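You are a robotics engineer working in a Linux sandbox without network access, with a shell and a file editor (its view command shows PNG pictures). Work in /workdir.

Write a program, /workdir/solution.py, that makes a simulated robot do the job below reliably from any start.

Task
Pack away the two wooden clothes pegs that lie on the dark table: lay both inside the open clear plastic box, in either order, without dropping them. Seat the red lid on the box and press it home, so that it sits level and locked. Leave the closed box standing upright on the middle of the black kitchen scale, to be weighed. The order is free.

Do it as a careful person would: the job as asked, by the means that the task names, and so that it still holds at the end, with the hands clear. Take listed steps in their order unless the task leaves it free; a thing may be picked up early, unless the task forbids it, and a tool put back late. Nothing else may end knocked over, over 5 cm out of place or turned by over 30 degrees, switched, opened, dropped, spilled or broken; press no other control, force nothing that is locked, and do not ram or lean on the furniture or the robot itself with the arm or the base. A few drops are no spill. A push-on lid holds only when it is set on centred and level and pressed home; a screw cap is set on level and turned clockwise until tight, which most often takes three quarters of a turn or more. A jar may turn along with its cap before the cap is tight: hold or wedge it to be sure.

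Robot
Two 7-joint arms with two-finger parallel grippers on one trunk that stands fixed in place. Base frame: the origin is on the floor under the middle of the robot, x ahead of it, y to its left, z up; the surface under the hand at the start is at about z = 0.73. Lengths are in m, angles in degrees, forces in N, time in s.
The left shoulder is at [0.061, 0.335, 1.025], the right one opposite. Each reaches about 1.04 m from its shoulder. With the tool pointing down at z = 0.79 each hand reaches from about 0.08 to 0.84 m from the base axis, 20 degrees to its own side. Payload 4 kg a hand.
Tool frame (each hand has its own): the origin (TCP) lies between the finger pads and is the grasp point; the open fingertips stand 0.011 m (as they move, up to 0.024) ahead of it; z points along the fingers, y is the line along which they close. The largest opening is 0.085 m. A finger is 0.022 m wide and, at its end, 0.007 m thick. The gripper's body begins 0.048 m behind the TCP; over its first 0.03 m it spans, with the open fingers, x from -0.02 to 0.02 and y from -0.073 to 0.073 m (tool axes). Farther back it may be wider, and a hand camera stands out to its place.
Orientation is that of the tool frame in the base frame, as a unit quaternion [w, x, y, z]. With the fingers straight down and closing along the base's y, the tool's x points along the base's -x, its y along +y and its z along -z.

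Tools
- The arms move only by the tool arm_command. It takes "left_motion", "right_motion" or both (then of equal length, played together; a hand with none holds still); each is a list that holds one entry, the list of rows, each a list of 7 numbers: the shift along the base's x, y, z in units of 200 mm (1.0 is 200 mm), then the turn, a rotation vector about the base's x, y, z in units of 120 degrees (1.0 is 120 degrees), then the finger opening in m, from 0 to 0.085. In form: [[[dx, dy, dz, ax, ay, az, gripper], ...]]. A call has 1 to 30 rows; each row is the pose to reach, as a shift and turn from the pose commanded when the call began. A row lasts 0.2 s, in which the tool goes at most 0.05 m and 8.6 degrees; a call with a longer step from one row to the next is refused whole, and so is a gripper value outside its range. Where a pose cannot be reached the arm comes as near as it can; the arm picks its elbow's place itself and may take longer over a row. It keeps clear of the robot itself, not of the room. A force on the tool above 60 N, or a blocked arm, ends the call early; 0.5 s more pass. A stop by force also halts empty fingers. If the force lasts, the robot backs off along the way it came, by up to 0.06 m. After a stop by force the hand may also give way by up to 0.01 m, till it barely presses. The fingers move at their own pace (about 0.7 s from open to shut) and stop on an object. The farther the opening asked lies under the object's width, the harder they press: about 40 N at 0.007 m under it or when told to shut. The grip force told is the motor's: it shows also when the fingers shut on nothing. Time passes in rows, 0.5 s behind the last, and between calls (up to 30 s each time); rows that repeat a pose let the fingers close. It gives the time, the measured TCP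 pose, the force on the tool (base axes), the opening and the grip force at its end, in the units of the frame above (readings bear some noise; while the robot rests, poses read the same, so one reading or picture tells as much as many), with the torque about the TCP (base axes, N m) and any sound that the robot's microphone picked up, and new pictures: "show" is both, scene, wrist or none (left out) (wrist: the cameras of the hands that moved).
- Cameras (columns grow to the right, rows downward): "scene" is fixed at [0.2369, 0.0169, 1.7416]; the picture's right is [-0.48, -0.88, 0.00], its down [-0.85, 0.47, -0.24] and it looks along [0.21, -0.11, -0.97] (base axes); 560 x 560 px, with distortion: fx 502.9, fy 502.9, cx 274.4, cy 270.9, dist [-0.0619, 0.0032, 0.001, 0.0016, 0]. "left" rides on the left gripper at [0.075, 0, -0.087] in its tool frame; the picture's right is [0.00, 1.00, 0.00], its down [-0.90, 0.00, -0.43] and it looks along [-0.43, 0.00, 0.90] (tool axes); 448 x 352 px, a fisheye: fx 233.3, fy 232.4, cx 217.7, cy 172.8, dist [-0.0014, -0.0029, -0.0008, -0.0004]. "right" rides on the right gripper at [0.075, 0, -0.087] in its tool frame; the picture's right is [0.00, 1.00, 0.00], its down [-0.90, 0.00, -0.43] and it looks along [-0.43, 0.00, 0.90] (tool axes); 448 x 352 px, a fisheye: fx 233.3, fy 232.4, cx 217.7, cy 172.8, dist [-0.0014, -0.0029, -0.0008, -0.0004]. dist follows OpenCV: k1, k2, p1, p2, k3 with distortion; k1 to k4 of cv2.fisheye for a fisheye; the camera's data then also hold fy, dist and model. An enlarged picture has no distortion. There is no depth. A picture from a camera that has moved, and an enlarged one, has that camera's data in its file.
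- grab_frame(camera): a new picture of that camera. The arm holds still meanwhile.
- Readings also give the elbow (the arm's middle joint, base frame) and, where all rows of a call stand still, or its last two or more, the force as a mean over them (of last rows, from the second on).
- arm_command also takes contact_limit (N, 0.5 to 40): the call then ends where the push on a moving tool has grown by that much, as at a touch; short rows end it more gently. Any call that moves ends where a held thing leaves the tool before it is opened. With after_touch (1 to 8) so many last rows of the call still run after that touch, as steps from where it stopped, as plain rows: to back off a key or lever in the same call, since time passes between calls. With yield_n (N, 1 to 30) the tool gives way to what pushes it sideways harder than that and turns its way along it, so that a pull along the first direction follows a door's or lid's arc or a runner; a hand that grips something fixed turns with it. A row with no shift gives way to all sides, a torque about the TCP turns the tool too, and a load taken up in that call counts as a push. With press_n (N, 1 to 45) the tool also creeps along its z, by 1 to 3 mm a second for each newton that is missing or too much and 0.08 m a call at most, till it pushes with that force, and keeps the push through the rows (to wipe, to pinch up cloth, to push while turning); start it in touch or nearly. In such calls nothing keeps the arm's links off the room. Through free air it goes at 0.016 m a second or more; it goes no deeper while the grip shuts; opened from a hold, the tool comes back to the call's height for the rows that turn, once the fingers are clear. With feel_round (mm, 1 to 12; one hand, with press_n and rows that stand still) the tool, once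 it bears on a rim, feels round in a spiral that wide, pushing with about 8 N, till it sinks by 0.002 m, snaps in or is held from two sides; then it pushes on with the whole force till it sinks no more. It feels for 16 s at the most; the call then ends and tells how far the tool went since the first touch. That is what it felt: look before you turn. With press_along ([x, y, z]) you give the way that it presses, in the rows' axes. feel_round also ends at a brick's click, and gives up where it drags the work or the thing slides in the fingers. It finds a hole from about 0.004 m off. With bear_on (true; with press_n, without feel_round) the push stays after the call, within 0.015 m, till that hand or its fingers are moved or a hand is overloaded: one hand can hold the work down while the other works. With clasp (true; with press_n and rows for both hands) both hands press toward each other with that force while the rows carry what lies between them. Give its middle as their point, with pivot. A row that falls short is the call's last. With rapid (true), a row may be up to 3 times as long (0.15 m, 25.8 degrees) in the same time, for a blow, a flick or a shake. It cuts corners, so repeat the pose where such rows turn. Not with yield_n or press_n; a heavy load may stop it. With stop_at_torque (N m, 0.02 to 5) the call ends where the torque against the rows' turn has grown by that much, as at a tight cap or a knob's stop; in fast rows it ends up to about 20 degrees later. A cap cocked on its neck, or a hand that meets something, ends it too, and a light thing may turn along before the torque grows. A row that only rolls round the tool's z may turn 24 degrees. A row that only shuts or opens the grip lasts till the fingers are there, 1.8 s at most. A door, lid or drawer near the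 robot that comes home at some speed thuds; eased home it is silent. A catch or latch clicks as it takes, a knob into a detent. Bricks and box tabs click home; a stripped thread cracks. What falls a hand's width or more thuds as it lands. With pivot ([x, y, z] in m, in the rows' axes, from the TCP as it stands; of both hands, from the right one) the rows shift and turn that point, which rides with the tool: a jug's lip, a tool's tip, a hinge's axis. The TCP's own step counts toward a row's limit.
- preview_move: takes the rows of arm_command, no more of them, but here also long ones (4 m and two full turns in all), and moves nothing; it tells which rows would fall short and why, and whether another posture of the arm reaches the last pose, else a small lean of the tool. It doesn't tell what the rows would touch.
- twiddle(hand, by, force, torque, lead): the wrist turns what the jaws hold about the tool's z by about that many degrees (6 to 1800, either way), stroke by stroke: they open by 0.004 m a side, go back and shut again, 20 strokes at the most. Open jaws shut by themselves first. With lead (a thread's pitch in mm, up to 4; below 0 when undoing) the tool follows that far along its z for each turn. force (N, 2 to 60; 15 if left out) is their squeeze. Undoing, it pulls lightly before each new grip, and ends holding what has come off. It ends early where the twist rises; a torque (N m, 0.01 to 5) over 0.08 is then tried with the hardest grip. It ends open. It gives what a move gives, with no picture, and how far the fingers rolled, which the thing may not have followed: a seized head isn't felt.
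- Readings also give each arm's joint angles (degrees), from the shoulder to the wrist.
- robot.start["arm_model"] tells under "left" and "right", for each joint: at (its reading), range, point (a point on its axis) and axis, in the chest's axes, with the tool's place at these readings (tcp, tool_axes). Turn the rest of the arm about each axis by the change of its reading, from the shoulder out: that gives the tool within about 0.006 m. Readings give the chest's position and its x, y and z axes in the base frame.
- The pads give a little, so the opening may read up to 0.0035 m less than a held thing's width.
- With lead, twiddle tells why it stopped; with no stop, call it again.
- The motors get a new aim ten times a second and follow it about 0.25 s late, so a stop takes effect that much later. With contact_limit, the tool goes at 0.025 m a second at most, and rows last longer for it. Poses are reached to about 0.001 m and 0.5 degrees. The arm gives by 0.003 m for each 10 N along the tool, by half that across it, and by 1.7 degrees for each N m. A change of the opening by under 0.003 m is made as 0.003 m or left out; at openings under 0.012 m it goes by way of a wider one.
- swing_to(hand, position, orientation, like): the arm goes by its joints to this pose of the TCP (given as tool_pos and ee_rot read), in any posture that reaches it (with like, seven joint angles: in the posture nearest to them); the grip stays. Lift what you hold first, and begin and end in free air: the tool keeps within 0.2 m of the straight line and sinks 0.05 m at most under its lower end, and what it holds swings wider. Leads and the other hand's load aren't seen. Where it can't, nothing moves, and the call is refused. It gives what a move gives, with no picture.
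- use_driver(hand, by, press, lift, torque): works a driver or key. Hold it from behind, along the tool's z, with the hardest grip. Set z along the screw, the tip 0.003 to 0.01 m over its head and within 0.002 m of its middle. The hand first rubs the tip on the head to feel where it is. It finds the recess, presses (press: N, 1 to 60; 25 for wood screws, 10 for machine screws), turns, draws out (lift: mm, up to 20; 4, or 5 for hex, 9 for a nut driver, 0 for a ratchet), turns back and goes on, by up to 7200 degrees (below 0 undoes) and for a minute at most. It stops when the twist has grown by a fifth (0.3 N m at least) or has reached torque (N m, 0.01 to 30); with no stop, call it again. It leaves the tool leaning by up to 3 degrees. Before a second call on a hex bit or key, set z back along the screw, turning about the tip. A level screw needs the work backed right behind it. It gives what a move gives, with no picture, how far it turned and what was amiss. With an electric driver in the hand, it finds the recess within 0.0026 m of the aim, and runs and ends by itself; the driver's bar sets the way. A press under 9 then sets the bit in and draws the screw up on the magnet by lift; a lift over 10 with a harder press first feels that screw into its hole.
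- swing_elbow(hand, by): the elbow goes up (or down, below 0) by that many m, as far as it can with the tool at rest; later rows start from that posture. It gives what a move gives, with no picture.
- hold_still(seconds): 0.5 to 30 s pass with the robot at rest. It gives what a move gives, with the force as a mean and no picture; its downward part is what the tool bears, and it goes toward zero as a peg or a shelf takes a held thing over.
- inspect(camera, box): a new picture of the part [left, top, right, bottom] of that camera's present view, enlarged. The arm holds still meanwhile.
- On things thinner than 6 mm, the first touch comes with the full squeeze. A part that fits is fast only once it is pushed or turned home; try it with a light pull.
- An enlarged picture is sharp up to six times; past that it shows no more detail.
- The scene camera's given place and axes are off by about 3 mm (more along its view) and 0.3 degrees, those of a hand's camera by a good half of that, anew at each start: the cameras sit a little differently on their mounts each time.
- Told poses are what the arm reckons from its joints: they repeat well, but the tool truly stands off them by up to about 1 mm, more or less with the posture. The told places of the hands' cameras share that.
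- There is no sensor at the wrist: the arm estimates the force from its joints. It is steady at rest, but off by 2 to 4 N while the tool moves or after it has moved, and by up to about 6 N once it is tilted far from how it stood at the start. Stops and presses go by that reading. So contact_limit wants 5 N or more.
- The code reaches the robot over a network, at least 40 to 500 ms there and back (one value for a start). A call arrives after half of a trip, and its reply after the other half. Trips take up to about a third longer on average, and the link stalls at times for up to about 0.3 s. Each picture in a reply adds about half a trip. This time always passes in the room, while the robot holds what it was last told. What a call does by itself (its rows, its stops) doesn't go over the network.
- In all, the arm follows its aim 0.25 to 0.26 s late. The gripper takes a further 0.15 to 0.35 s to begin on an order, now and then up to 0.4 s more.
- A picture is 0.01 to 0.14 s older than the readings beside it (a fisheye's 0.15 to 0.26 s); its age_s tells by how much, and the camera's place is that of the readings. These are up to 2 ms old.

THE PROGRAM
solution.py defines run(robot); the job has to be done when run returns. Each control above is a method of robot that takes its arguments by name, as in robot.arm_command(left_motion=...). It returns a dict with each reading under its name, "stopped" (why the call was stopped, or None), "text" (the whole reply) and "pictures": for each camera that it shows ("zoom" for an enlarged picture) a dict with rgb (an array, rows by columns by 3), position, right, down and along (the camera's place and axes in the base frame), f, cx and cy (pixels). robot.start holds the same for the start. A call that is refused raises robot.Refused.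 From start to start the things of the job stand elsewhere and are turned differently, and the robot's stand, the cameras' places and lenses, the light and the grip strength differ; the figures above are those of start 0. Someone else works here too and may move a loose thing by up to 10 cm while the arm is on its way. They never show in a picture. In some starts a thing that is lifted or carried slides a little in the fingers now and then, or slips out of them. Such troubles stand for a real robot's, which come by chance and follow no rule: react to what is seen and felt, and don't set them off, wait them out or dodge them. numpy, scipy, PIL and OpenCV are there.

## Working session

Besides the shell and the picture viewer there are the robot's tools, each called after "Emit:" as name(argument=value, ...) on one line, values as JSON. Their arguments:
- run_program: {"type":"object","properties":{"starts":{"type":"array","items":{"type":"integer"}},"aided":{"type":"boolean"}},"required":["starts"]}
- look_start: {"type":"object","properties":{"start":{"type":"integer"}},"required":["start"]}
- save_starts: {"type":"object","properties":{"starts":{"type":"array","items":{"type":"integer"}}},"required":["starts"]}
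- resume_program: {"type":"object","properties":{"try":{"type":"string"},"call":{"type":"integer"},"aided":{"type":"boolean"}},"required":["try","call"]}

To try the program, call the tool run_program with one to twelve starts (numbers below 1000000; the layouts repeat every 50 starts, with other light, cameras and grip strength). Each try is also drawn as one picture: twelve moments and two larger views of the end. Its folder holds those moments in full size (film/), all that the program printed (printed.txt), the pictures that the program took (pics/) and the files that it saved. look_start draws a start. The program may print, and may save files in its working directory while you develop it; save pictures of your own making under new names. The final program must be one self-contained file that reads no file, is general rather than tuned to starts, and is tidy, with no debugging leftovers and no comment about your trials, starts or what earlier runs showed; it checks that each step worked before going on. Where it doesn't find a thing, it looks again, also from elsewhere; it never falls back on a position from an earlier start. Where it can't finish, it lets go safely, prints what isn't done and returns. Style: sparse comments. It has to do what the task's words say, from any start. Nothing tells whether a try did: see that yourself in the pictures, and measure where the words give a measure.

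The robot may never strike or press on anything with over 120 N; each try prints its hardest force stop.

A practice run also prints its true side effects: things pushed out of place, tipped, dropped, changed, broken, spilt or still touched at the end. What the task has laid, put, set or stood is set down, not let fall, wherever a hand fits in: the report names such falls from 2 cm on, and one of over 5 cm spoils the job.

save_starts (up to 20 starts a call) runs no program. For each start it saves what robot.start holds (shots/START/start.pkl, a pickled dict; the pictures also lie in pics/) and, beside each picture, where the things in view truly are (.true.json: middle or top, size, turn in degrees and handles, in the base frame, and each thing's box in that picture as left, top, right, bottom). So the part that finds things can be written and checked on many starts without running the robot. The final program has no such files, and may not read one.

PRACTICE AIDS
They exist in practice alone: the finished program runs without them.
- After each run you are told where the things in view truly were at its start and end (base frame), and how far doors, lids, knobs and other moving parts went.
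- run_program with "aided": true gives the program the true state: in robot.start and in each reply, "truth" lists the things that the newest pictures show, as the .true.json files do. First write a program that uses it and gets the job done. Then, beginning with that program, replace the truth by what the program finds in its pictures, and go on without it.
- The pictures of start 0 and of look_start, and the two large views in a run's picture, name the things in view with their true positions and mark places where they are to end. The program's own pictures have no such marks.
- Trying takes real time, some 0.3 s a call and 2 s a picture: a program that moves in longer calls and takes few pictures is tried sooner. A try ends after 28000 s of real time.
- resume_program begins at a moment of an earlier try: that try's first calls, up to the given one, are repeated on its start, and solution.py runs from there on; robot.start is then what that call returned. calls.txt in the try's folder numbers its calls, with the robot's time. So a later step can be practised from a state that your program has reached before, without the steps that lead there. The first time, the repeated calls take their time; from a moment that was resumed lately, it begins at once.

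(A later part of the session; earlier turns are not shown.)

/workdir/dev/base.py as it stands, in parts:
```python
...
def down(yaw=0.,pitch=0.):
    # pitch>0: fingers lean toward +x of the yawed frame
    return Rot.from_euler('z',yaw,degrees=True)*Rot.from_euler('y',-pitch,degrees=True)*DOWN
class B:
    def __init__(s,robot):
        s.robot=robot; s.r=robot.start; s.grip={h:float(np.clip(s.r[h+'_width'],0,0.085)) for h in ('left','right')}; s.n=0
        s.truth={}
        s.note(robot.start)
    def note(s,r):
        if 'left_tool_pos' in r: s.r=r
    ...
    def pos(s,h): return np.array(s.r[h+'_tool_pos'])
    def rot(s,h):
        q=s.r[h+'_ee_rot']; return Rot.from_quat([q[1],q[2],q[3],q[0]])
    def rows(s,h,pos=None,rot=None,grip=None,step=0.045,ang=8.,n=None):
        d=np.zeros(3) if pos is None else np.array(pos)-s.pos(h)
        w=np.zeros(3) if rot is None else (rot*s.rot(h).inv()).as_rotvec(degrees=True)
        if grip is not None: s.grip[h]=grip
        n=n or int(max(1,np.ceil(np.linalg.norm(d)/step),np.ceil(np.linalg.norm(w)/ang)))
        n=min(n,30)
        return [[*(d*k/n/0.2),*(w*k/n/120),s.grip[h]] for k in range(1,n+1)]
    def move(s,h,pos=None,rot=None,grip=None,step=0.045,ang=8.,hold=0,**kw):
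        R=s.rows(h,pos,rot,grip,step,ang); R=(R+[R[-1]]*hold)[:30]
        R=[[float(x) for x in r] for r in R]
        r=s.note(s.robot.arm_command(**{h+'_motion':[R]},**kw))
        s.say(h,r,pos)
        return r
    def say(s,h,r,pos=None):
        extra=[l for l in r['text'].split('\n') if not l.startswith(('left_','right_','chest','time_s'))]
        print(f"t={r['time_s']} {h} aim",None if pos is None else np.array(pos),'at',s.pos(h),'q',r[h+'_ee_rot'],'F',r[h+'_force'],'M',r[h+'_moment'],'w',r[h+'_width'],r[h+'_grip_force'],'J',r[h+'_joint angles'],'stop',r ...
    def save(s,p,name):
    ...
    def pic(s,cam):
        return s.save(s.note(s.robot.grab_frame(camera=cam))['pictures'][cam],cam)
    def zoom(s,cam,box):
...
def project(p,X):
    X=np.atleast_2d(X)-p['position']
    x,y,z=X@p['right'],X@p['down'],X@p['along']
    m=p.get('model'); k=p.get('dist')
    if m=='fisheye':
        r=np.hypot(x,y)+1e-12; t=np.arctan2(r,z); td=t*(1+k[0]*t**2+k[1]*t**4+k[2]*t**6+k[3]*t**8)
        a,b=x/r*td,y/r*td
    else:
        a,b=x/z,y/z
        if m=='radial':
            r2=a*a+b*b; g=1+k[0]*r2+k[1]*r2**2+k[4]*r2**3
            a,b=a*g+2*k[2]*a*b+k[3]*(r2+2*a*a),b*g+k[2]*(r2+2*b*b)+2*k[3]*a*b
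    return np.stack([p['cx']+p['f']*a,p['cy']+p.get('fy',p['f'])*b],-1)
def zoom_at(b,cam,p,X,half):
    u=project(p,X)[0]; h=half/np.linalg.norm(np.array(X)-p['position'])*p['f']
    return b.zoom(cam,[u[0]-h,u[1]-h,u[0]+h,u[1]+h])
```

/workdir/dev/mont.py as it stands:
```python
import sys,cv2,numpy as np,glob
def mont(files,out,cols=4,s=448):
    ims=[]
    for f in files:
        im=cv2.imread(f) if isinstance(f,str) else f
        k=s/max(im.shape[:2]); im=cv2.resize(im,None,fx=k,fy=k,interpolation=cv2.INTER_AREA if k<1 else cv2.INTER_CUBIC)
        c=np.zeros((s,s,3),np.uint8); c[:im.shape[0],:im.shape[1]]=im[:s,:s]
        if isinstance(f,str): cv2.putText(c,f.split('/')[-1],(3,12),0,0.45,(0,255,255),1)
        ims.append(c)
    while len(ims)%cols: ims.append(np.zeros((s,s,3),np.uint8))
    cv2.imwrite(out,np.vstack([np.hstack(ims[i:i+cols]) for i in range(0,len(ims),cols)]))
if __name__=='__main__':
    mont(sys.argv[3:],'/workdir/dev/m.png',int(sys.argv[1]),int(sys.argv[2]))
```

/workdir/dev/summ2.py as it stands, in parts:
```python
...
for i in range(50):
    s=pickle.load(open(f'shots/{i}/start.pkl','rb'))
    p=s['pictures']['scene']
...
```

View /workdir/dev/m.png

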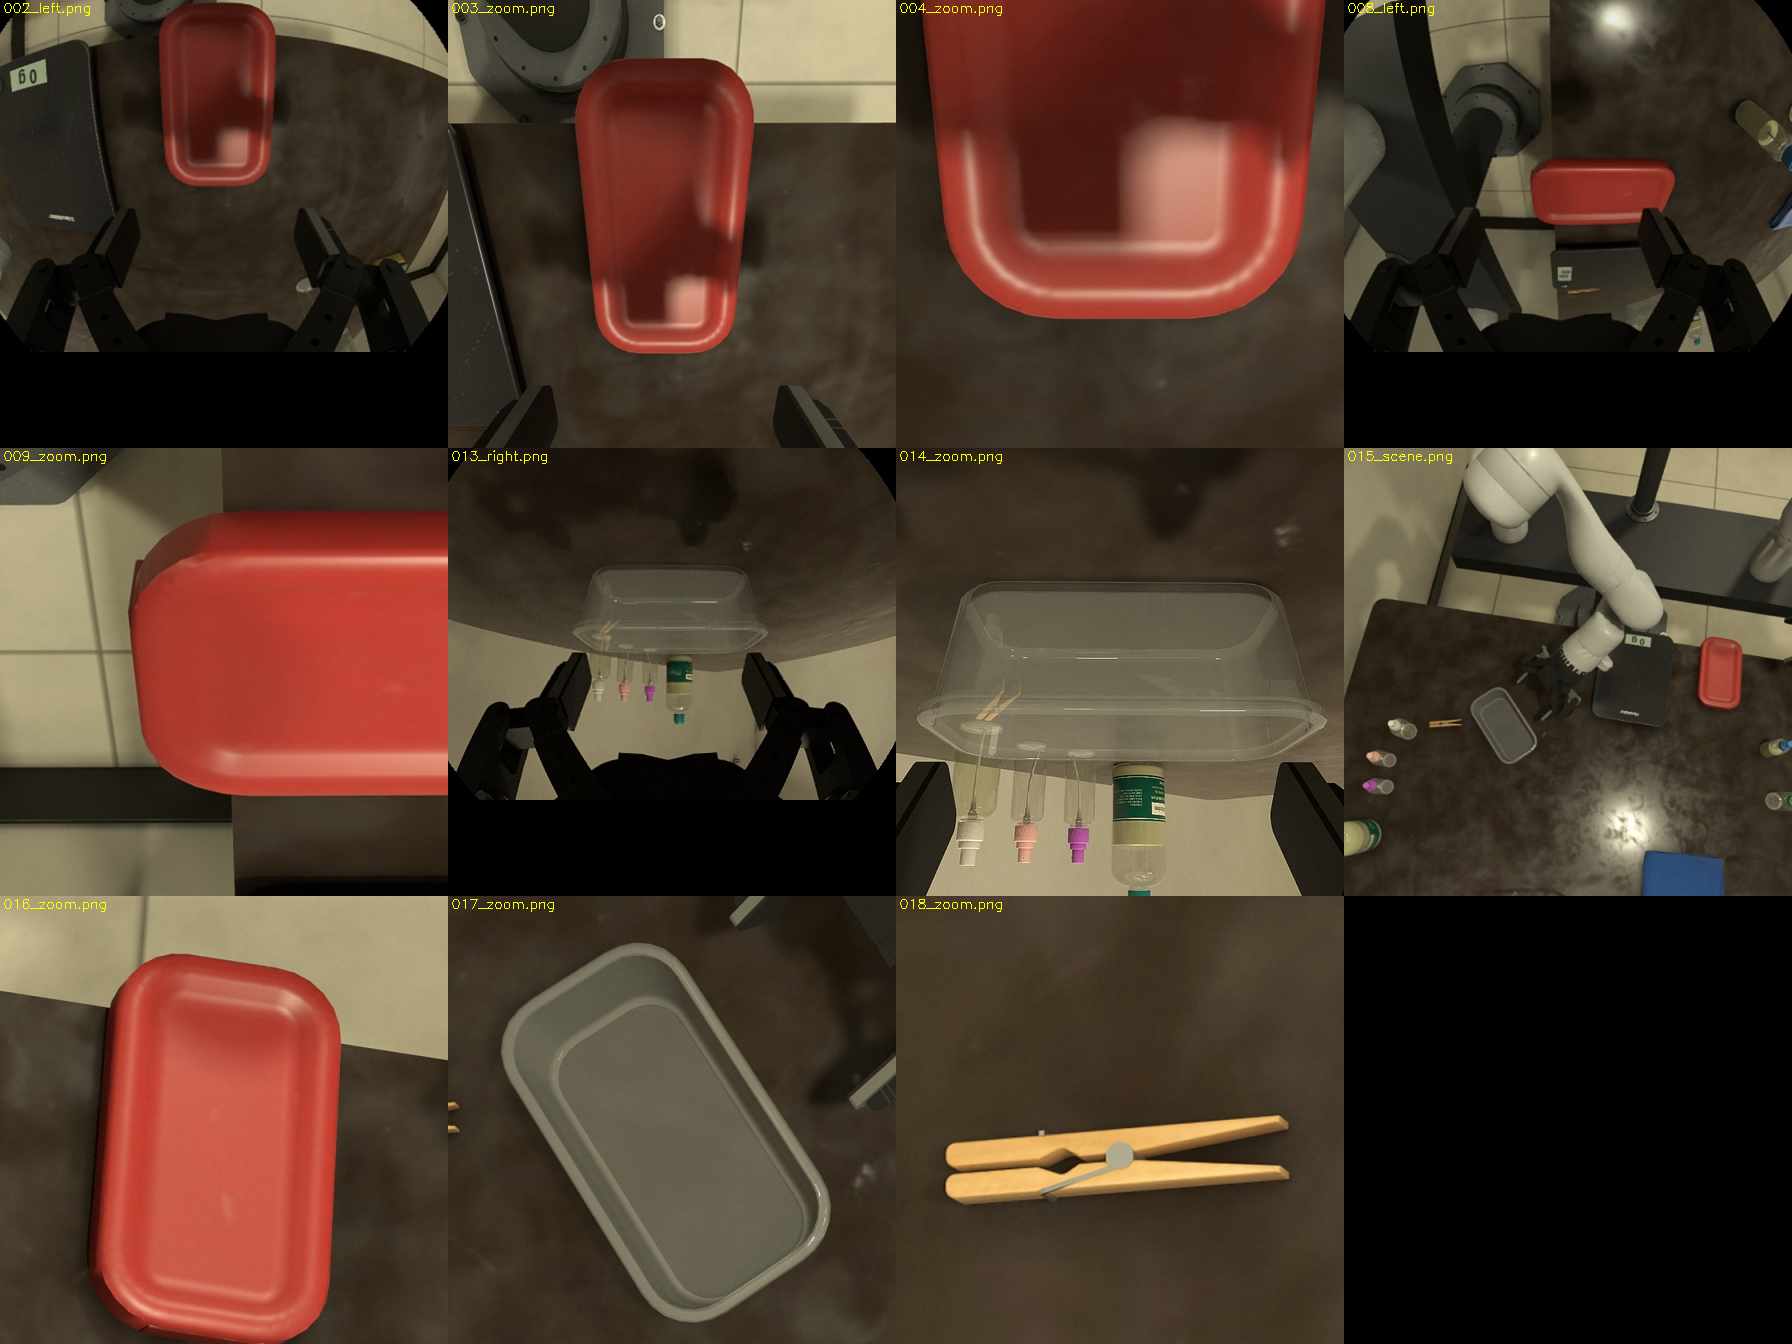

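```bash
cd /workdir && sed -i "/print('zoom',box/d" dev/base.py && sed -i "s/'chest','time_s'))\]/'chest','time_s','left joints','right joints'))]/" dev/base.py && cat > dev/e1.py <<'E'
def run(robot):
    b=B(robot)
    L=np.array(b.truth['lid']['centre']); X=np.array(b.truth['kit box']['centre'])
    b.move('left',[L[0]+0.12,L[1]-0.02,0.78],down(0),grip=0)
    for dx,dy,z in [(0.12,-0.02,0.76),(0.02,0,0.777),(0.02,0.022,0.777),(0.02,0.03,0.777),(0.02,0.04,0.777)]:
        b.move('left',[L[0]+dx,L[1]+dy,z],down(0))
        b.move('left',[L[0]+dx,L[1]+dy,z-0.025],down(0),step=0.001,contact_limit=5)
        b.move('left',[L[0]+dx,L[1]+dy,0.785],down(0))
    b.move('left',[0.5,0.4,1.0],down(0),grip=0.085)
    b.move('right',[0.40,0.0,0.95],down(90,30))
    b.move('right',[0.40,0.12,0.825],down(100,50))
    p=b.pic('right')
    zoom_at(b,'right',p,L,0.1)
    zoom_at(b,'right',p,L+[-0.07,0,0],0.04)
    zoom_at(b,'right',p,L+[0.07,0,0],0.04)
    b.move('right',[0.45,0.0,0.95],down(100,30))
    b.move('right',[0.50,0.15,0.85],down(150,10))
    b.move('right',[0.49,0.17,0.77],down(150,30))
    p=b.pic('right')
    zoom_at(b,'right',p,L+[0.07,0,0],0.06)
E
cat dev/base.py dev/e1.py > solution.py
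```

```text
(no output)
```

Emit:
run_program(starts=[1], aided=true)

```text
start 1: the program ran to its end; ended at 39 s after 28 calls; force stops 0; side effects: none; picture: runs/006_start1/film.png
truly, at the start (base frame, m): clothes peg middle [0.36, -0.086, 0.735], turned -165.0 degrees; kit box middle [0.569, -0.237, 0.76], turned 43.0 degrees; clothes peg middle [0.581, -0.375, 0.735], turned -76.0 degrees; kitchen scale pan top [0.42, 0.03, 0.748], turned -90.0 degrees; kitchen scale middle [0.402, 0.03, 0.739], turned -90.0 degrees; kitchen scale tare button middle [0.316, -0.025, 0.749], slid to -0.0 (shut 0.0, open 0.002); white spray button middle [0.612, -0.455, 0.839], slid to -0.0 (shut 0.0, open 0.005); white spray head middle [0.612, -0.455, 0.807], turned 70.0 degrees; lid middle [0.36, 0.23, 0.738], turned 180.0 degrees; white-topped spray bottle middle [0.612, -0.455, 0.777], turned 70.0 degrees; pink spray button middle [0.682, -0.482, 0.837], slid to -0.0 (shut 0.0, open 0.005); dip tube of the white head middle [0.612, -0.451, 0.756], turned to -0.1 degrees (shut -32.0, open 32.0); pink spray head middle [0.682, -0.482, 0.805], turned -140.0 degrees; purple spray button middle [0.739, -0.473, 0.837], slid to -0.0 (shut 0.0, open 0.005); blue spray button middle [0.522, 0.35, 0.837], slid to -0.0 (shut 0.0, open 0.005); pink-topped spray bottle middle [0.682, -0.482, 0.776], turned -140.0 degrees
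truly, at the end (base frame, m): clothes peg middle [0.36, -0.086, 0.735], turned -165.0 degrees; kit box middle [0.569, -0.237, 0.76], turned 43.0 degrees; clothes peg middle [0.581, -0.375, 0.735], turned -76.0 degrees; kitchen scale pan top [0.42, 0.03, 0.748], turned -90.0 degrees; kitchen scale middle [0.402, 0.03, 0.739], turned -90.0 degrees; blue spray button middle [0.522, 0.35, 0.837], slid to -0.0 (shut 0.0, open 0.005); kitchen scale tare button middle [0.316, -0.025, 0.749], slid to -0.0 (shut 0.0, open 0.002); blue spray head middle [0.522, 0.35, 0.805], turned 0.0 degrees; green spray button middle [0.632, 0.37, 0.839], slid to -0.0 (shut 0.0, open 0.005); lid middle [0.36, 0.23, 0.738], turned -180.0 degrees; green spray head middle [0.632, 0.37, 0.807], turned -120.0 degrees; blue-topped spray bottle middle [0.522, 0.35, 0.776], turned 0.0 degrees; green-topped spray bottle middle [0.632, 0.37, 0.777], turned -120.0 degrees; dip tube of the green head middle [0.631, 0.366, 0.756], turned to -0.1 degrees (shut -32.0, open 32.0); sponge middle [0.64, 0.52, 0.746]
truly, parts that move: kitchen scale tare button slides from 0 (shut) to 2 (open) mm: -0 at the start, -0 to -0 on the way, -0 at the end; white spray button slides from 0 (shut) to 5 (open) mm: -0 at the start, -0 to -0 on the way, -0 at the end; pink spray button slides from 0 (shut) to 5 (open) mm: -0 at the start, -0 to -0 on the way, -0 at the end; dip tube of the white head turns from -32 (shut) to 32 (open) degrees: -0.1 at the start, -0.1 to -0.1 on the way, -0.1 at the end; purple spray button slides from 0 (shut) to 5 (open) mm: -0 at the start, -0 to -0 on the way, -0 at the end; blue spray button slides from 0 (shut) to 5 (open) mm: -0 at the start, -0 to -0 on the way, -0 at the end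; dip tube of the green head turns from -32 (shut) to 32 (open) degrees: -0.1 at the start, -0.1 to -0.1 on the way, -0.1 at the end; green spray button slides from 0 (shut) to 5 (open) mm: -0 at the start, -0 to -0 on the way, -0 at the end
F [0.7, 1.5, -2.4] M [-0.29, 0.2, 0.09] w 0.0 27.5 J [3.6, 33.4, -9.0, 128.7, 15.2, 19.0, 154.6] stop stopped in row 11 (left hand): the force on the tool changed by as much as was asked; the commanded pose now lies on the row's line, as far along as the tool got ["stopped in row 11 (left hand): the force on the tool changed by as much as was asked; the commanded pose now lies on the row's line, as far along as the tool got"]
t=26.7 left aim [0.38  0.27  0.785] at [0.3801 0.2697 0.785 ] q [-0.002, -0.003, 1.0, 0.0] F [1.6, -0.2, -1.3] M [0.02, 0.29, -0.11] w 0.0 27.4 J [2.5, 31.1, -10.5, 128.1, 14.4, 22.0, 154.8] stop None []
t=28.8 left aim [0.5 0.4 1. ] at [0.5    0.4003 0.9999] q [0.002, 0.003, 1.0, -0.001] F [-0.6, 0.2, -1.2] M [-0.14, 0.04, 0.09] w 0.0851 0.1 J [-38.8, 27.3, -45.2, 88.3, 19.9, 72.5, 171.2] stop None []
t=32.6 right aim [0.4  0.   0.95] at [ 0.4    -0.0005  0.9497] q [-0.183, 0.684, -0.682, -0.182] F [-0.4, -0.6, 1.5] M [-0.13, 0.08, 0.09] w 0.0851 0.1 J [-18.5, 68.9, -104.0, 108.9, 67.8, 65.8, 175.5] stop None []
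t=35.5 right aim [0.4   0.12  0.825] at [0.4005 0.0654 0.881 ] q [-0.232, 0.69, -0.634, -0.262] F [-1.0, 0.6, 1.4] M [-0.13, -0.12, -0.06] w 0.0851 0.1 J [-7.4, 101.4, -119.2, 110.8, 93.9, 80.3, 175.2] stop None ['right hand out of reach, approached as far as the arm can: row 3 (row 3: joint 7 at its end (1 is at the shoulder); short by 0.035 m and 5.0 degrees)']
t=37.1 right aim [0.45 0.   0.95] at [0.4013 0.0624 0.8825] q [-0.229, 0.691, -0.635, -0.259] F [-1.4, 1.5, 1.5] M [-0.33, -0.08, 0.1] w 0.0851 0.1 J [-8.7, 99.0, -116.7, 110.6, 92.1, 77.7, 175.2] stop None ['right hand out of reach, approached as far as the arm can: row 1 (row 1: joint 7 at its end (1 is at the shoulder); short by 0.033 m and 4.0 degrees)']
t=37.9 right aim [0.5  0.15 0.85] at [0.4017 0.0626 0.8827] q [-0.229, 0.691, -0.635, -0.259] F [-1.3, 1.5, 1.3] M [-0.31, -0.14, 0.1] w 0.0851 0.1 J [-8.7, 99.0, -116.7, 110.6, 92.1, 77.7, 175.3] stop None ['right hand out of reach, approached as far as the arm can: row 1 (row 1: joint 7 at its end (1 is at the shoulder); short by 0.017 m and 8.0 degrees)']
t=38.7 right aim [0.49 0.17 0.77] at [0.4017 0.0626 0.8826] q [-0.229, 0.691, -0.635, -0.259] F [-1.2, 1.6, 1.2] M [-0.31, -0.12, 0.1] w 0.0851 0.0 J [-8.7, 99.0, -116.7, 110.6, 92.1, 77.7, 175.3] stop None ['right hand out of reach, approached as far as the arm can: row 1 (row 1: joint 7 at its end (1 is at the shoulder); short by 0.026 m and 8.0 degrees)']
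```

```bash
cd /workdir && head -16 runs/006_start1/printed.txt | cut -c1-200; python3 dev/mont.py 3 448 $(ls runs/006_start1/pics/*.png | grep -v 000_)
```

```text
t=2.0 left aim [0.48 0.21 0.78] at [0.4793 0.2106 0.7796] q [-0.002, 0.002, 1.0, -0.002] F [-0.4, 0.1, -1.1] M [-0.01, -0.04, -0.08] w 0.0 27.2 J [11.3, 39.3, -6.3, 107.6, 6.8, 33.6, 158.4] stop None 
t=2.8 left aim [0.48 0.21 0.76] at [0.4807 0.2101 0.7606] q [0.001, -0.003, 1.0, 0.004] F [1.0, 3.2, 0.3] M [-0.37, 0.23, -0.01] w 0.0 27.2 J [12.5, 41.6, -5.2, 108.0, 7.5, 30.7, 156.7] stop None []
t=5.5 left aim [0.48  0.21  0.735] at [0.481  0.2101 0.7531] q [0.003, -0.003, 1.0, 0.001] F [1.2, 0.7, 1.4] M [-0.05, 0.34, 0.07] w 0.0 27.2 J [12.1, 42.4, -5.5, 108.3, 7.8, 29.4, 156.8] stop stopped
t=6.3 left aim [0.48  0.21  0.785] at [0.4794 0.2094 0.7849] q [-0.001, 0.002, 1.0, 0.0] F [0.2, 1.1, -1.2] M [-0.13, 0.08, -0.15] w 0.0 27.4 J [11.0, 38.7, -7.1, 107.4, 7.7, 34.4, 157.4] stop None []
t=7.6 left aim [0.38  0.23  0.777] at [0.3797 0.2303 0.7773] q [0.0, 0.002, 1.0, 0.0] F [0.7, 1.2, 0.2] M [-0.14, 0.23, -0.14] w 0.0 27.4 J [11.9, 32.5, -6.9, 127.0, 10.2, 21.0, 153.0] stop None []
t=11.1 left aim [0.38  0.23  0.752] at [0.3797 0.23   0.7662] q [-0.002, -0.003, 1.0, 0.0] F [0.2, 2.3, -0.7] M [-0.47, 0.07, 0.03] w 0.0 23.7 J [13.3, 34.2, -5.1, 127.2, 8.5, 19.1, 154.1] stop stoppe
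t=11.9 left aim [0.38  0.23  0.785] at [0.3805 0.23   0.7852] q [0.002, 0.002, 1.0, 0.0] F [0.3, 0.9, -1.5] M [-0.13, 0.08, -0.22] w 0.0 27.3 J [12.7, 31.2, -6.0, 126.9, 8.7, 22.0, 154.3] stop None []
t=12.8 left aim [0.38  0.252 0.777] at [0.3799 0.252  0.7767] q [-0.002, -0.003, 1.0, -0.001] F [1.5, 0.5, -1.2] M [-0.05, 0.18, -0.07] w 0.0 27.8 J [7.1, 32.5, -8.3, 127.9, 12.4, 20.5, 154.0] stop No
t=16.3 left aim [0.38  0.252 0.752] at [0.3805 0.2517 0.7664] q [-0.001, 0.002, 1.0, -0.001] F [2.1, 2.2, -0.2] M [-0.36, 0.37, 0.03] w 0.0 24.3 J [7.7, 34.1, -7.6, 128.1, 13.3, 18.6, 153.6] stop stop
t=17.1 left aim [0.38  0.252 0.785] at [0.3794 0.2524 0.7848] q [0.003, -0.003, 1.0, 0.0] F [2.0, 2.6, -1.4] M [-0.35, 0.5, 0.05] w 0.0 27.5 J [6.9, 31.0, -8.8, 128.1, 12.8, 21.4, 153.3] stop None []
t=17.9 left aim [0.38  0.26  0.777] at [0.3797 0.2595 0.7769] q [-0.002, 0.002, 1.0, -0.001] F [2.8, 0.1, 1.0] M [-0.02, 0.46, 0.04] w 0.0 27.4 J [5.3, 32.4, -9.0, 128.1, 13.5, 20.5, 154.6] stop None 
t=21.3 left aim [0.38  0.26  0.752] at [0.3803 0.2599 0.7665] q [-0.001, 0.002, 1.0, -0.001] F [0.8, -0.1, 0.9] M [-0.14, 0.14, -0.04] w 0.0 23.7 J [5.9, 34.1, -8.2, 128.4, 14.3, 18.4, 153.9] stop sto
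t=22.2 left aim [0.38  0.26  0.785] at [0.3801 0.2606 0.7849] q [0.004, -0.003, 1.0, 0.0] F [0.5, 2.0, -2.9] M [-0.29, 0.24, -0.15] w 0.0 27.9 J [5.1, 31.0, -9.4, 128.3, 13.7, 21.3, 153.8] stop None [
t=23.0 left aim [0.38  0.27  0.777] at [0.3801 0.2692 0.7762] q [-0.002, 0.002, 1.0, 0.004] F [1.4, 0.2, -0.1] M [-0.08, 0.19, 0.12] w 0.0 27.0 J [4.1, 32.5, -9.0, 128.3, 14.8, 20.6, 154.6] stop None 
t=25.9 left aim [0.38  0.27  0.752] at [0.3797 0.2698 0.7701] q [-0.002, 0.002, 1.0, 0.0] F [0.7, 1.5, -2.4] M [-0.29, 0.2, 0.09] w 0.0 27.5 J [3.6, 33.4, -9.0, 128.7, 15.2, 19.0, 154.6] stop stopped 
t=26.7 left aim [0.38  0.27  0.785] at [0.3801 0.2697 0.785 ] q [-0.002, -0.003, 1.0, 0.0] F [1.6, -0.2, -1.3] M [0.02, 0.29, -0.11] w 0.0 27.4 J [2.5, 31.1, -10.5, 128.1, 14.4, 22.0, 154.8] stop None
```

View /workdir/dev/m.png

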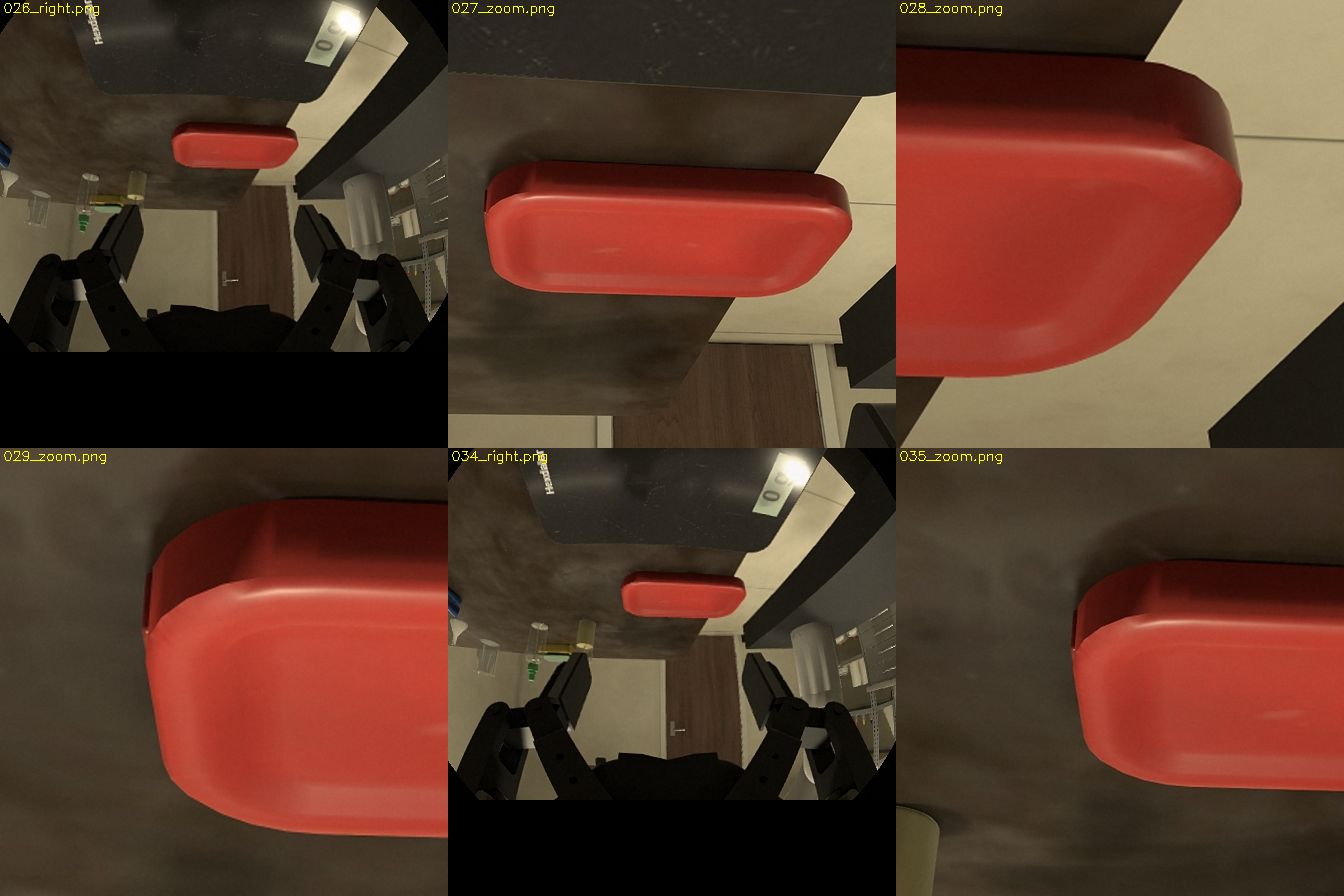

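```bash
cd /workdir && cat > dev/o1.py <<'E'
import sys; sys.path.insert(0,'dev')
from base import *
from mont import mont
def ortho(p,z,x0=-0.3,x1=1.5,y0=-1.1,y1=0.9,res=0.003):
    xs=np.arange(x1,x0,-res); ys=np.arange(y1,y0,-res)
    X,Y=np.meshgrid(xs,ys,indexing='ij')
    u=project(p,np.stack([X.ravel(),Y.ravel(),np.full(X.size,z)],1)).reshape(*X.shape,2).astype(np.float32)
    im=cv2.remap(p['rgb'],u[...,0],u[...,1],cv2.INTER_LINEAR)[:,:,::-1].copy()
    for x in np.arange(-0.2,1.5,0.2):
        r=int((x1-x)/res); im[r,::4]=(0,255,255); cv2.putText(im,f'{x:.1f}',(0,r),0,0.4,(0,255,255))
    for y in np.arange(-1,0.9,0.2):
        c=int((y1-y)/res); im[::4,c]=(0,255,255); cv2.putText(im,f'{y:.1f}',(c,10),0,0.4,(0,255,255))
    return im
o=[]
for i,z in [(17,0),(17,0.73),(7,0),(7,0.73),(2,0.73),(12,0.73)]:
    s=pickle.load(open(f'shots/{i}/start.pkl','rb'))
    o.append(ortho(s['pictures']['scene'],z))
mont(o,'dev/m.png',3,600)
for i in range(25,50):
    p=pickle.load(open(f'shots/{i}/start.pkl','rb'))['pictures']['scene']; print(i,p['position'].round(2),p['along'].round(2),p['f'],end=' | ')
E
python3 dev/o1.py
```

```text
25 [ 0.15 -0.11  1.7 ] [ 0.34  0.07 -0.94] 575.4 | 26 [0.83 0.25 1.75] [-0.29 -0.21 -0.94] 477.1 | 27 [ 0.83 -0.08  1.77] [-0.28  0.03 -0.96] 467.3 | 28 [ 0.21 -0.08  1.78] [ 0.26 -0.01 -0.97] 460.3 | 29 [ 0.84 -0.27  2.01] [-0.32  0.13 -0.94] 717.4 | 30 [0.74 0.08 1.72] [-0.25 -0.32 -0.91] 520.2 | 31 [ 0.87 -0.01  1.72] [-0.35 -0.09 -0.93] 539.9 | 32 [ 0.8  -0.07  1.78] [-0.33 -0.02 -0.94] 472.9 | 33 [ 0.53 -0.2   1.68] [-0.11  0.2  -0.97] 610.4 | 34 [0.75 0.01 1.72] [-0.31 -0.11 -0.95] 522.6 | 35 [0.19 0.08 1.69] [ 0.22 -0.16 -0.96] 579.8 | 36 [ 0.39 -0.19  1.8 ] [-0.01  0.09 -1.  ] 566.9 | 37 [ 0.56 -0.35  1.77] [-0.02  0.23 -0.97] 514.4 | 38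 [0.74 0.21 1.74] [-0.25 -0.28 -0.93] 549.1 | 39 [0.8  0.11 1.87] [-0.25 -0.05 -0.97] 379.1 | 40 [ 0.7  -0.01  1.69] [-0.28 -0.1  -0.96] 567.8 | 41 [ 0.49 -0.    1.71] [-0.14 -0.1  -0.98] 543.2 | 42 [ 0.4  -0.1   1.71] [ 0.11  0.08 -0.99] 560.1 | 43 [ 0.52 -0.06  1.78] [ 0.   -0.16 -0.99] 495.5 | 44 [0.22 0.15 1.65] [ 0.14 -0.31 -0.94] 544.6 | 45 [0.36 0.07 1.79] [ 0.13 -0.15 -0.98] 509.4 | 46 [0.66 0.01 1.74] [-0.16 -0.06 -0.98] 567.2 | 47 [ 0.74 -0.13  1.83] [-0.14  0.01 -0.99] 491.6 | 48 [0.68 0.09 2.09] [-0.15 -0.13 -0.98] 717.4 | 49 [ 0.21 -0.17  1.69] [ 0.41 -0.05 -0.91] 507.9 | 
```

View /workdir/dev/m.png

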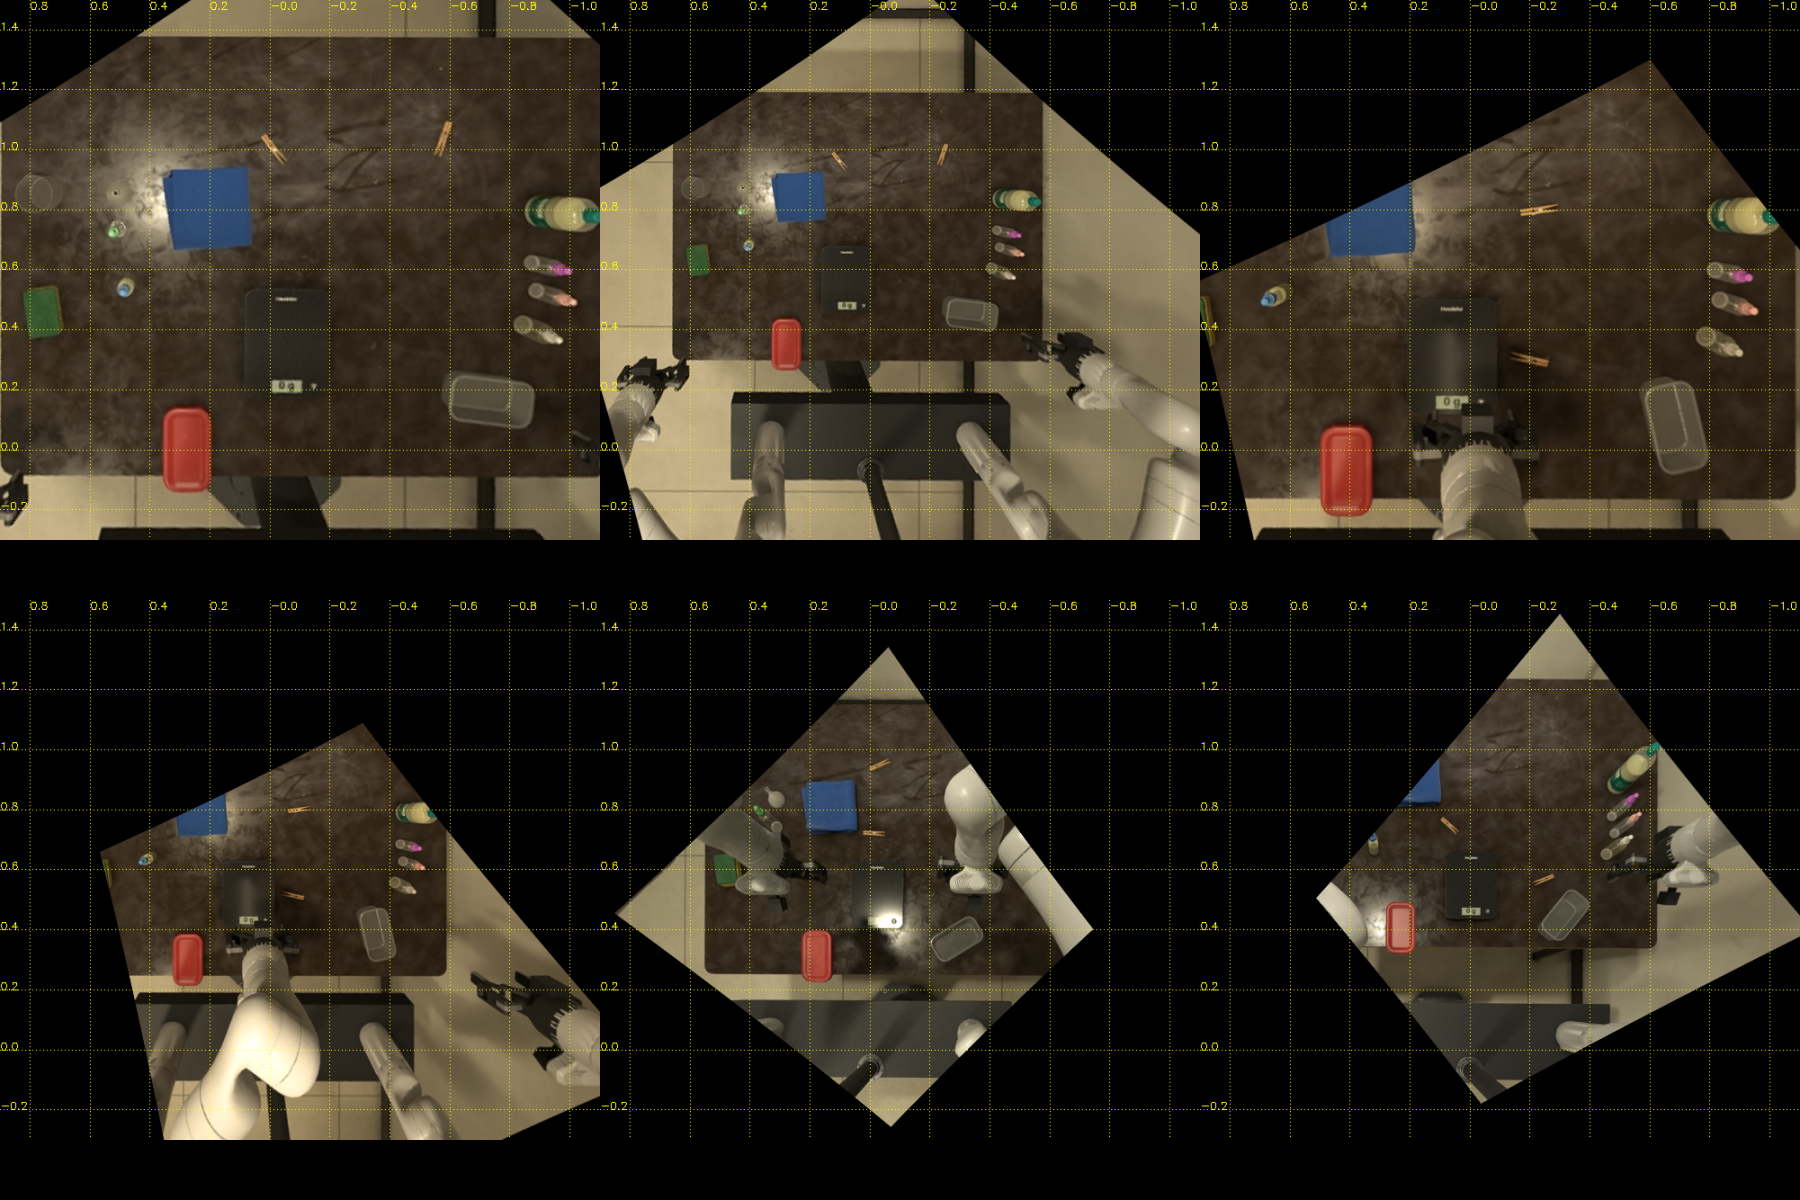

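View /workdir/runs/006_start1/film.png

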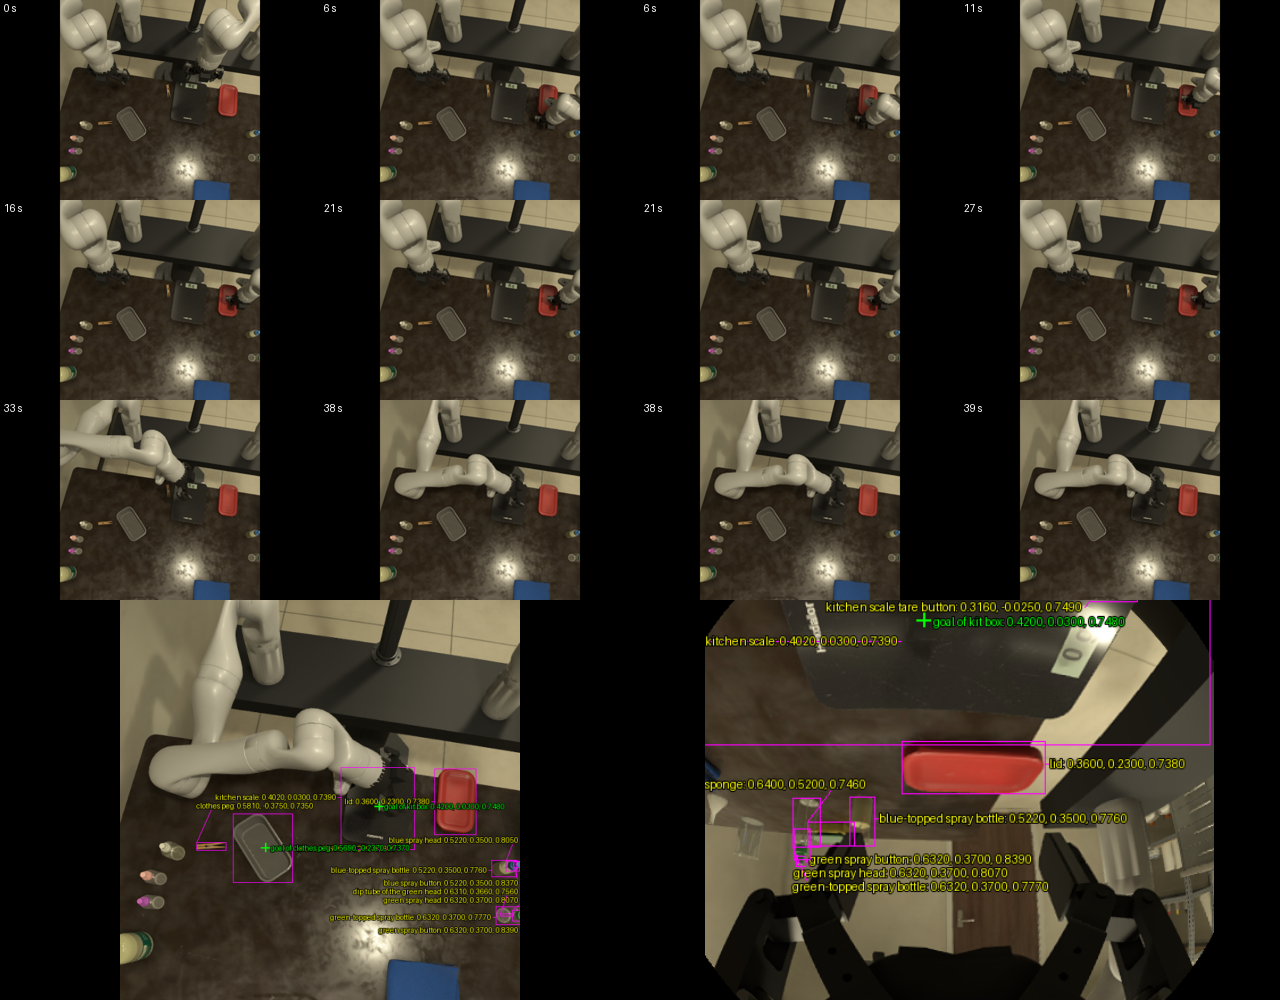

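```bash
cd /workdir && python3 - <<'E'
s=open('dev/base.py').read()
s=s.replace("        s.truth={}\n","        s.truth={}\n        s.cmd={h:(s.pos(h),s.rot(h)) for h in ('left','right')}\n")
s=s.replace("np.array(pos)-s.pos(h)","np.array(pos)-s.cmd[h][0]").replace("(rot*s.rot(h).inv())","(rot*s.cmd[h][1].inv())")
s=s.replace("        s.say(h,r,pos)\n","""        if r['stopped'] or 'out of reach' in r['text'] or 'press_n' in kw: s.cmd[h]=(s.pos(h),s.cmd[h][1] if rot is None else s.rot(h))
        else: s.cmd[h]=(s.cmd[h][0] if pos is None else np.array(pos,float), s.cmd[h][1] if rot is None else rot)
        s.say(h,r,pos)
""")
s=s.replace("'q',r[h+'_ee_rot']","'dR',(s.rot(h)*s.cmd[h][1].inv()).as_rotvec(degrees=True).round(2)").replace("'stop',r['stopped'],extra","extra")
s+='''
def cam_out(yaw,pitch=0,roll=0):
    # camera side (tool x) toward yaw
    return Rot.from_euler('z',yaw,degrees=True)*Rot.from_euler('y',-pitch,degrees=True)*Rot.from_euler('x',180+roll,degrees=True)
'''
open('dev/base.py','w').write(s)
E
cat > dev/e1.py <<'E'
def run(robot):
    b=B(robot)
    def tr(n):
        p=b.pic('scene')
        for t in b.last_truth:
            if t['name'] in n: print('   TRUE',t['name'],t['centre'],t['yaw'],t['tilt'],t['foot_top_z'])
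        return p
    L=np.array(b.truth['lid']['centre']); X=np.array(b.truth['kit box']['centre']); yaw=b.truth['kit box']['yaw']
    S=np.array(b.truth['kitchen scale pan']['top'])
    print(robot.start['text'][-200:])
    b.move('left',[0.35,0.35,1.05],cam_out(90)); 
    print(b.r['text'][-300:])
    b.move('left',[0.3,0.5,1.05],cam_out(20))
    b.move('right',[0.4,-0.35,1.05],cam_out(90)); b.move('right',[0.3,-0.42,1.05],cam_out(0))
    a=np.radians(yaw); n=np.array([-np.sin(a),np.cos(a),0])
    G=X+n*0.0425
    b.move('right',[G[0],G[1],0.88],cam_out(yaw),grip=0.04)
    p=b.pic('right'); zoom_at(b,'right',p,X+[0,0,0.03],0.1)
    b.move('right',[G[0],G[1],0.797],step=0.02)
    b.move('right',grip=0,hold=3)
    tr(['kit box'])
    b.move('right',[G[0],G[1],0.84],step=0.02)
    p=b.pic('right');tr(['kit box'])
    b.move('right',[S[0],S[1]+0.0425,0.84],cam_out(0),step=0.03)
    b.move('right',[S[0],S[1]+0.0425,0.81],step=0.002,contact_limit=5)
    tr(['kit box'])
    b.move('right',grip=0.03,hold=2)
    b.move('right',[S[0],S[1]+0.0425,0.9])
    tr(['kit box']); X=np.array(b.truth['kit box']['centre']); yaw=b.truth['kit box']['yaw']
    P=np.array([0.581,-0.375,0.735])
    b.move('right',[P[0],P[1],0.87],cam_out(104),grip=0.04)
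    p=b.pic('right'); zoom_at(b,'right',p,P,0.06)
    b.move('right',[P[0],P[1],0.7555],step=0.02)
    b.move('right',grip=0,hold=3)
    p=b.pic('right')
    b.move('right',[P[0],P[1],0.86],step=0.02)
    b.move('right',[X[0],X[1],0.86],cam_out(yaw),step=0.03)
    p=b.pic('right')
    b.move('right',[X[0],X[1],0.81],step=0.02)
    b.move('right',[X[0],X[1],0.77],step=0.002,contact_limit=5)
    p=b.pic('right'); p=tr(['kit box','clothes peg']); zoom_at(b,'scene',p,X,0.1)
    b.move('right',b.pos('right')+[0,0,0.004])
    b.move('right',grip=0.018,hold=2)
    b.move('right',[X[0],X[1],0.9],step=0.02)
    tr(['kit box','clothes peg']); X=np.array(b.truth['kit box']['centre']); yaw=b.truth['kit box']['yaw']
    b.move('right',[0.3,-0.42,1.05],cam_out(0))
    G=L+[0,0.043,0]
    b.move('left',[G[0],G[1],0.86],cam_out(0),grip=0.035)
    b.move('left',[G[0],G[1],0.775],step=0.02)
    b.move('left',[G[0],G[1],0.76],step=0.001,contact_limit=5)
    b.move('left',b.cmd['left'][0]+[0,0,0.0015])
    b.move('left',grip=0,hold=3)
    p=b.pic('left');tr(['lid'])
    z=b.pos('left')[2]
    b.move('left',[G[0],G[1],z+0.095],step=0.015)
    p=b.pic('left');tr(['lid'])
    a=np.radians(yaw); n=np.array([-np.sin(a),np.cos(a),0])
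    off=b.pos('left')-b.truth['lid']['centre']; G=X+off[1]*n
    b.move('left',[G[0],G[1],z+0.095],cam_out(yaw),step=0.02)
    p=b.pic('left');tr(['lid','kit box'])
    b.move('left',[G[0],G[1],z+0.06],step=0.0015,contact_limit=5)
    p=tr(['lid','kit box']); zoom_at(b,'scene',p,X,0.1)
    b.move('left',grip=0.035,hold=2)
    b.move('left',[G[0],G[1],z+0.11])
    p=tr(['lid','kit box'])
    b.move('left',[X[0],X[1],z+0.09],grip=0,hold=3)
    b.move('left',[X[0],X[1],z+0.06],step=0.0015,contact_limit=5)
    b.move('left',hold=10,press_n=30)
    b.move('left',[X[0],X[1],z+0.2])
    p=tr(['lid','kit box']); zoom_at(b,'scene',p,X,0.1)
    print(' '*2000)
E
cat dev/base.py dev/e1.py > solution.py
```

```text
(no output)
```

Emit:
run_program(starts=[1], aided=true)

```text
start 1: the program ran to its end; ended at 96 s after 63 calls; force stops 0; side effects: none; picture: runs/007_start1/film.png
truly, at the start (base frame, m): clothes peg middle [0.36, -0.086, 0.735], turned -165.0 degrees; kit box middle [0.569, -0.237, 0.76], turned 43.0 degrees; clothes peg middle [0.581, -0.375, 0.735], turned -76.0 degrees; kitchen scale pan top [0.42, 0.03, 0.748], turned -90.0 degrees; kitchen scale middle [0.402, 0.03, 0.739], turned -90.0 degrees; kitchen scale tare button middle [0.316, -0.025, 0.749], slid to -0.0 (shut 0.0, open 0.002); white spray button middle [0.612, -0.455, 0.839], slid to -0.0 (shut 0.0, open 0.005); white spray head middle [0.612, -0.455, 0.807], turned 70.0 degrees; lid middle [0.36, 0.23, 0.738], turned 180.0 degrees; white-topped spray bottle middle [0.612, -0.455, 0.777], turned 70.0 degrees; pink spray button middle [0.682, -0.482, 0.837], slid to -0.0 (shut 0.0, open 0.005); dip tube of the white head middle [0.612, -0.451, 0.756], turned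 to -0.1 degrees (shut -32.0, open 32.0); pink spray head middle [0.682, -0.482, 0.805], turned -140.0 degrees; purple spray button middle [0.739, -0.473, 0.837], slid to -0.0 (shut 0.0, open 0.005); blue spray button middle [0.522, 0.35, 0.837], slid to -0.0 (shut 0.0, open 0.005); pink-topped spray bottle middle [0.682, -0.482, 0.776], turned -140.0 degrees
truly, at the end (base frame, m): clothes peg middle [0.36, -0.086, 0.735], turned -165.0 degrees; kit box middle [0.421, 0.033, 0.778], turned 0.0 degrees; clothes peg middle [0.512, -0.365, 0.735], turned -82.0 degrees; kitchen scale pan top [0.42, 0.03, 0.748], turned -90.0 degrees; kitchen scale middle [0.402, 0.03, 0.739], turned -90.0 degrees; kitchen scale tare button middle [0.316, -0.025, 0.749], slid to -0.0 (shut 0.0, open 0.002); lid middle [0.36, 0.23, 0.738], turned 180.0 degrees; blue spray button middle [0.522, 0.35, 0.837], slid to -0.0 (shut 0.0, open 0.005); blue spray head middle [0.522, 0.35, 0.805], turned 0.0 degrees; blue-topped spray bottle middle [0.522, 0.35, 0.776], turned 0.0 degrees; white spray button middle [0.612, -0.455, 0.839], slid to -0.0 (shut 0.0, open 0.005); white spray head middle [0.612, -0.455, 0.807], turned 70.0 degrees; green spray button middle [0.632, 0.37, 0.839], slid to -0.0 (shut 0.0, open 0.005); green spray head middle [0.632, 0.37, 0.807], turned -120.0 degrees; green-topped spray bottle middle [0.632, 0.37, 0.777], turned -120.0 degrees; dip tube of the green head middle [0.631, 0.366, 0.756], turned to -0.1 degrees (shut -32.0, open 32.0)
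truly, parts that move: kitchen scale tare button slides from 0 (shut) to 2 (open) mm: -0 at the start, -0 to -0 on the way, -0 at the end; white spray button slides from 0 (shut) to 5 (open) mm: -0 at the start, -0 to -0 on the way, -0 at the end; pink spray button slides from 0 (shut) to 5 (open) mm: -0 at the start, -0 to -0 on the way, -0 at the end; dip tube of the white head turns from -32 (shut) to 32 (open) degrees: -0.1 at the start, -0.1 to -0.1 on the way, -0.1 at the end; purple spray button slides from 0 (shut) to 5 (open) mm: -0 at the start, -0 to -0 on the way, -0 at the end; blue spray button slides from 0 (shut) to 5 (open) mm: -0 at the start, -0 to -0 on the way, -0 at the end; green spray button slides from 0 (shut) to 5 (open) mm: -0 at the start, -0 to -0 on the way, -0 at the end; dip tube of the green head turns from -32 (shut) to 32 (open) degrees: -0.1 at the start, -0.1 to -0.1 on the way, -0.1 at the end
ulder); short by 0.0 m and 0.0 degrees)']
t=95.2 left aim [0.421  0.033  0.9708] at [0.418  0.0393 0.9039] dR [ 0.26 -0.68  2.6 ] F [1.7, 1.6, -2.5] M [-0.16, 0.45, -0.11] w 0.0 27.2 J [5.2, 85.4, -117.8, 95.0, 82.9, 117.6, 175.4] ['left hand out of reach, approached as far as the arm can: row 3 (row 3: joint 6, 7 at its end (1 is at the shoulder); short by 0.03 m and 0.0 degrees)']
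   TRUE kit box [0.421, 0.033, 0.778] 0.0 0 [0.748, 0.809]
   TRUE lid [0.36, 0.23, 0.738] 180.0 0 [0.73, 0.747]
```

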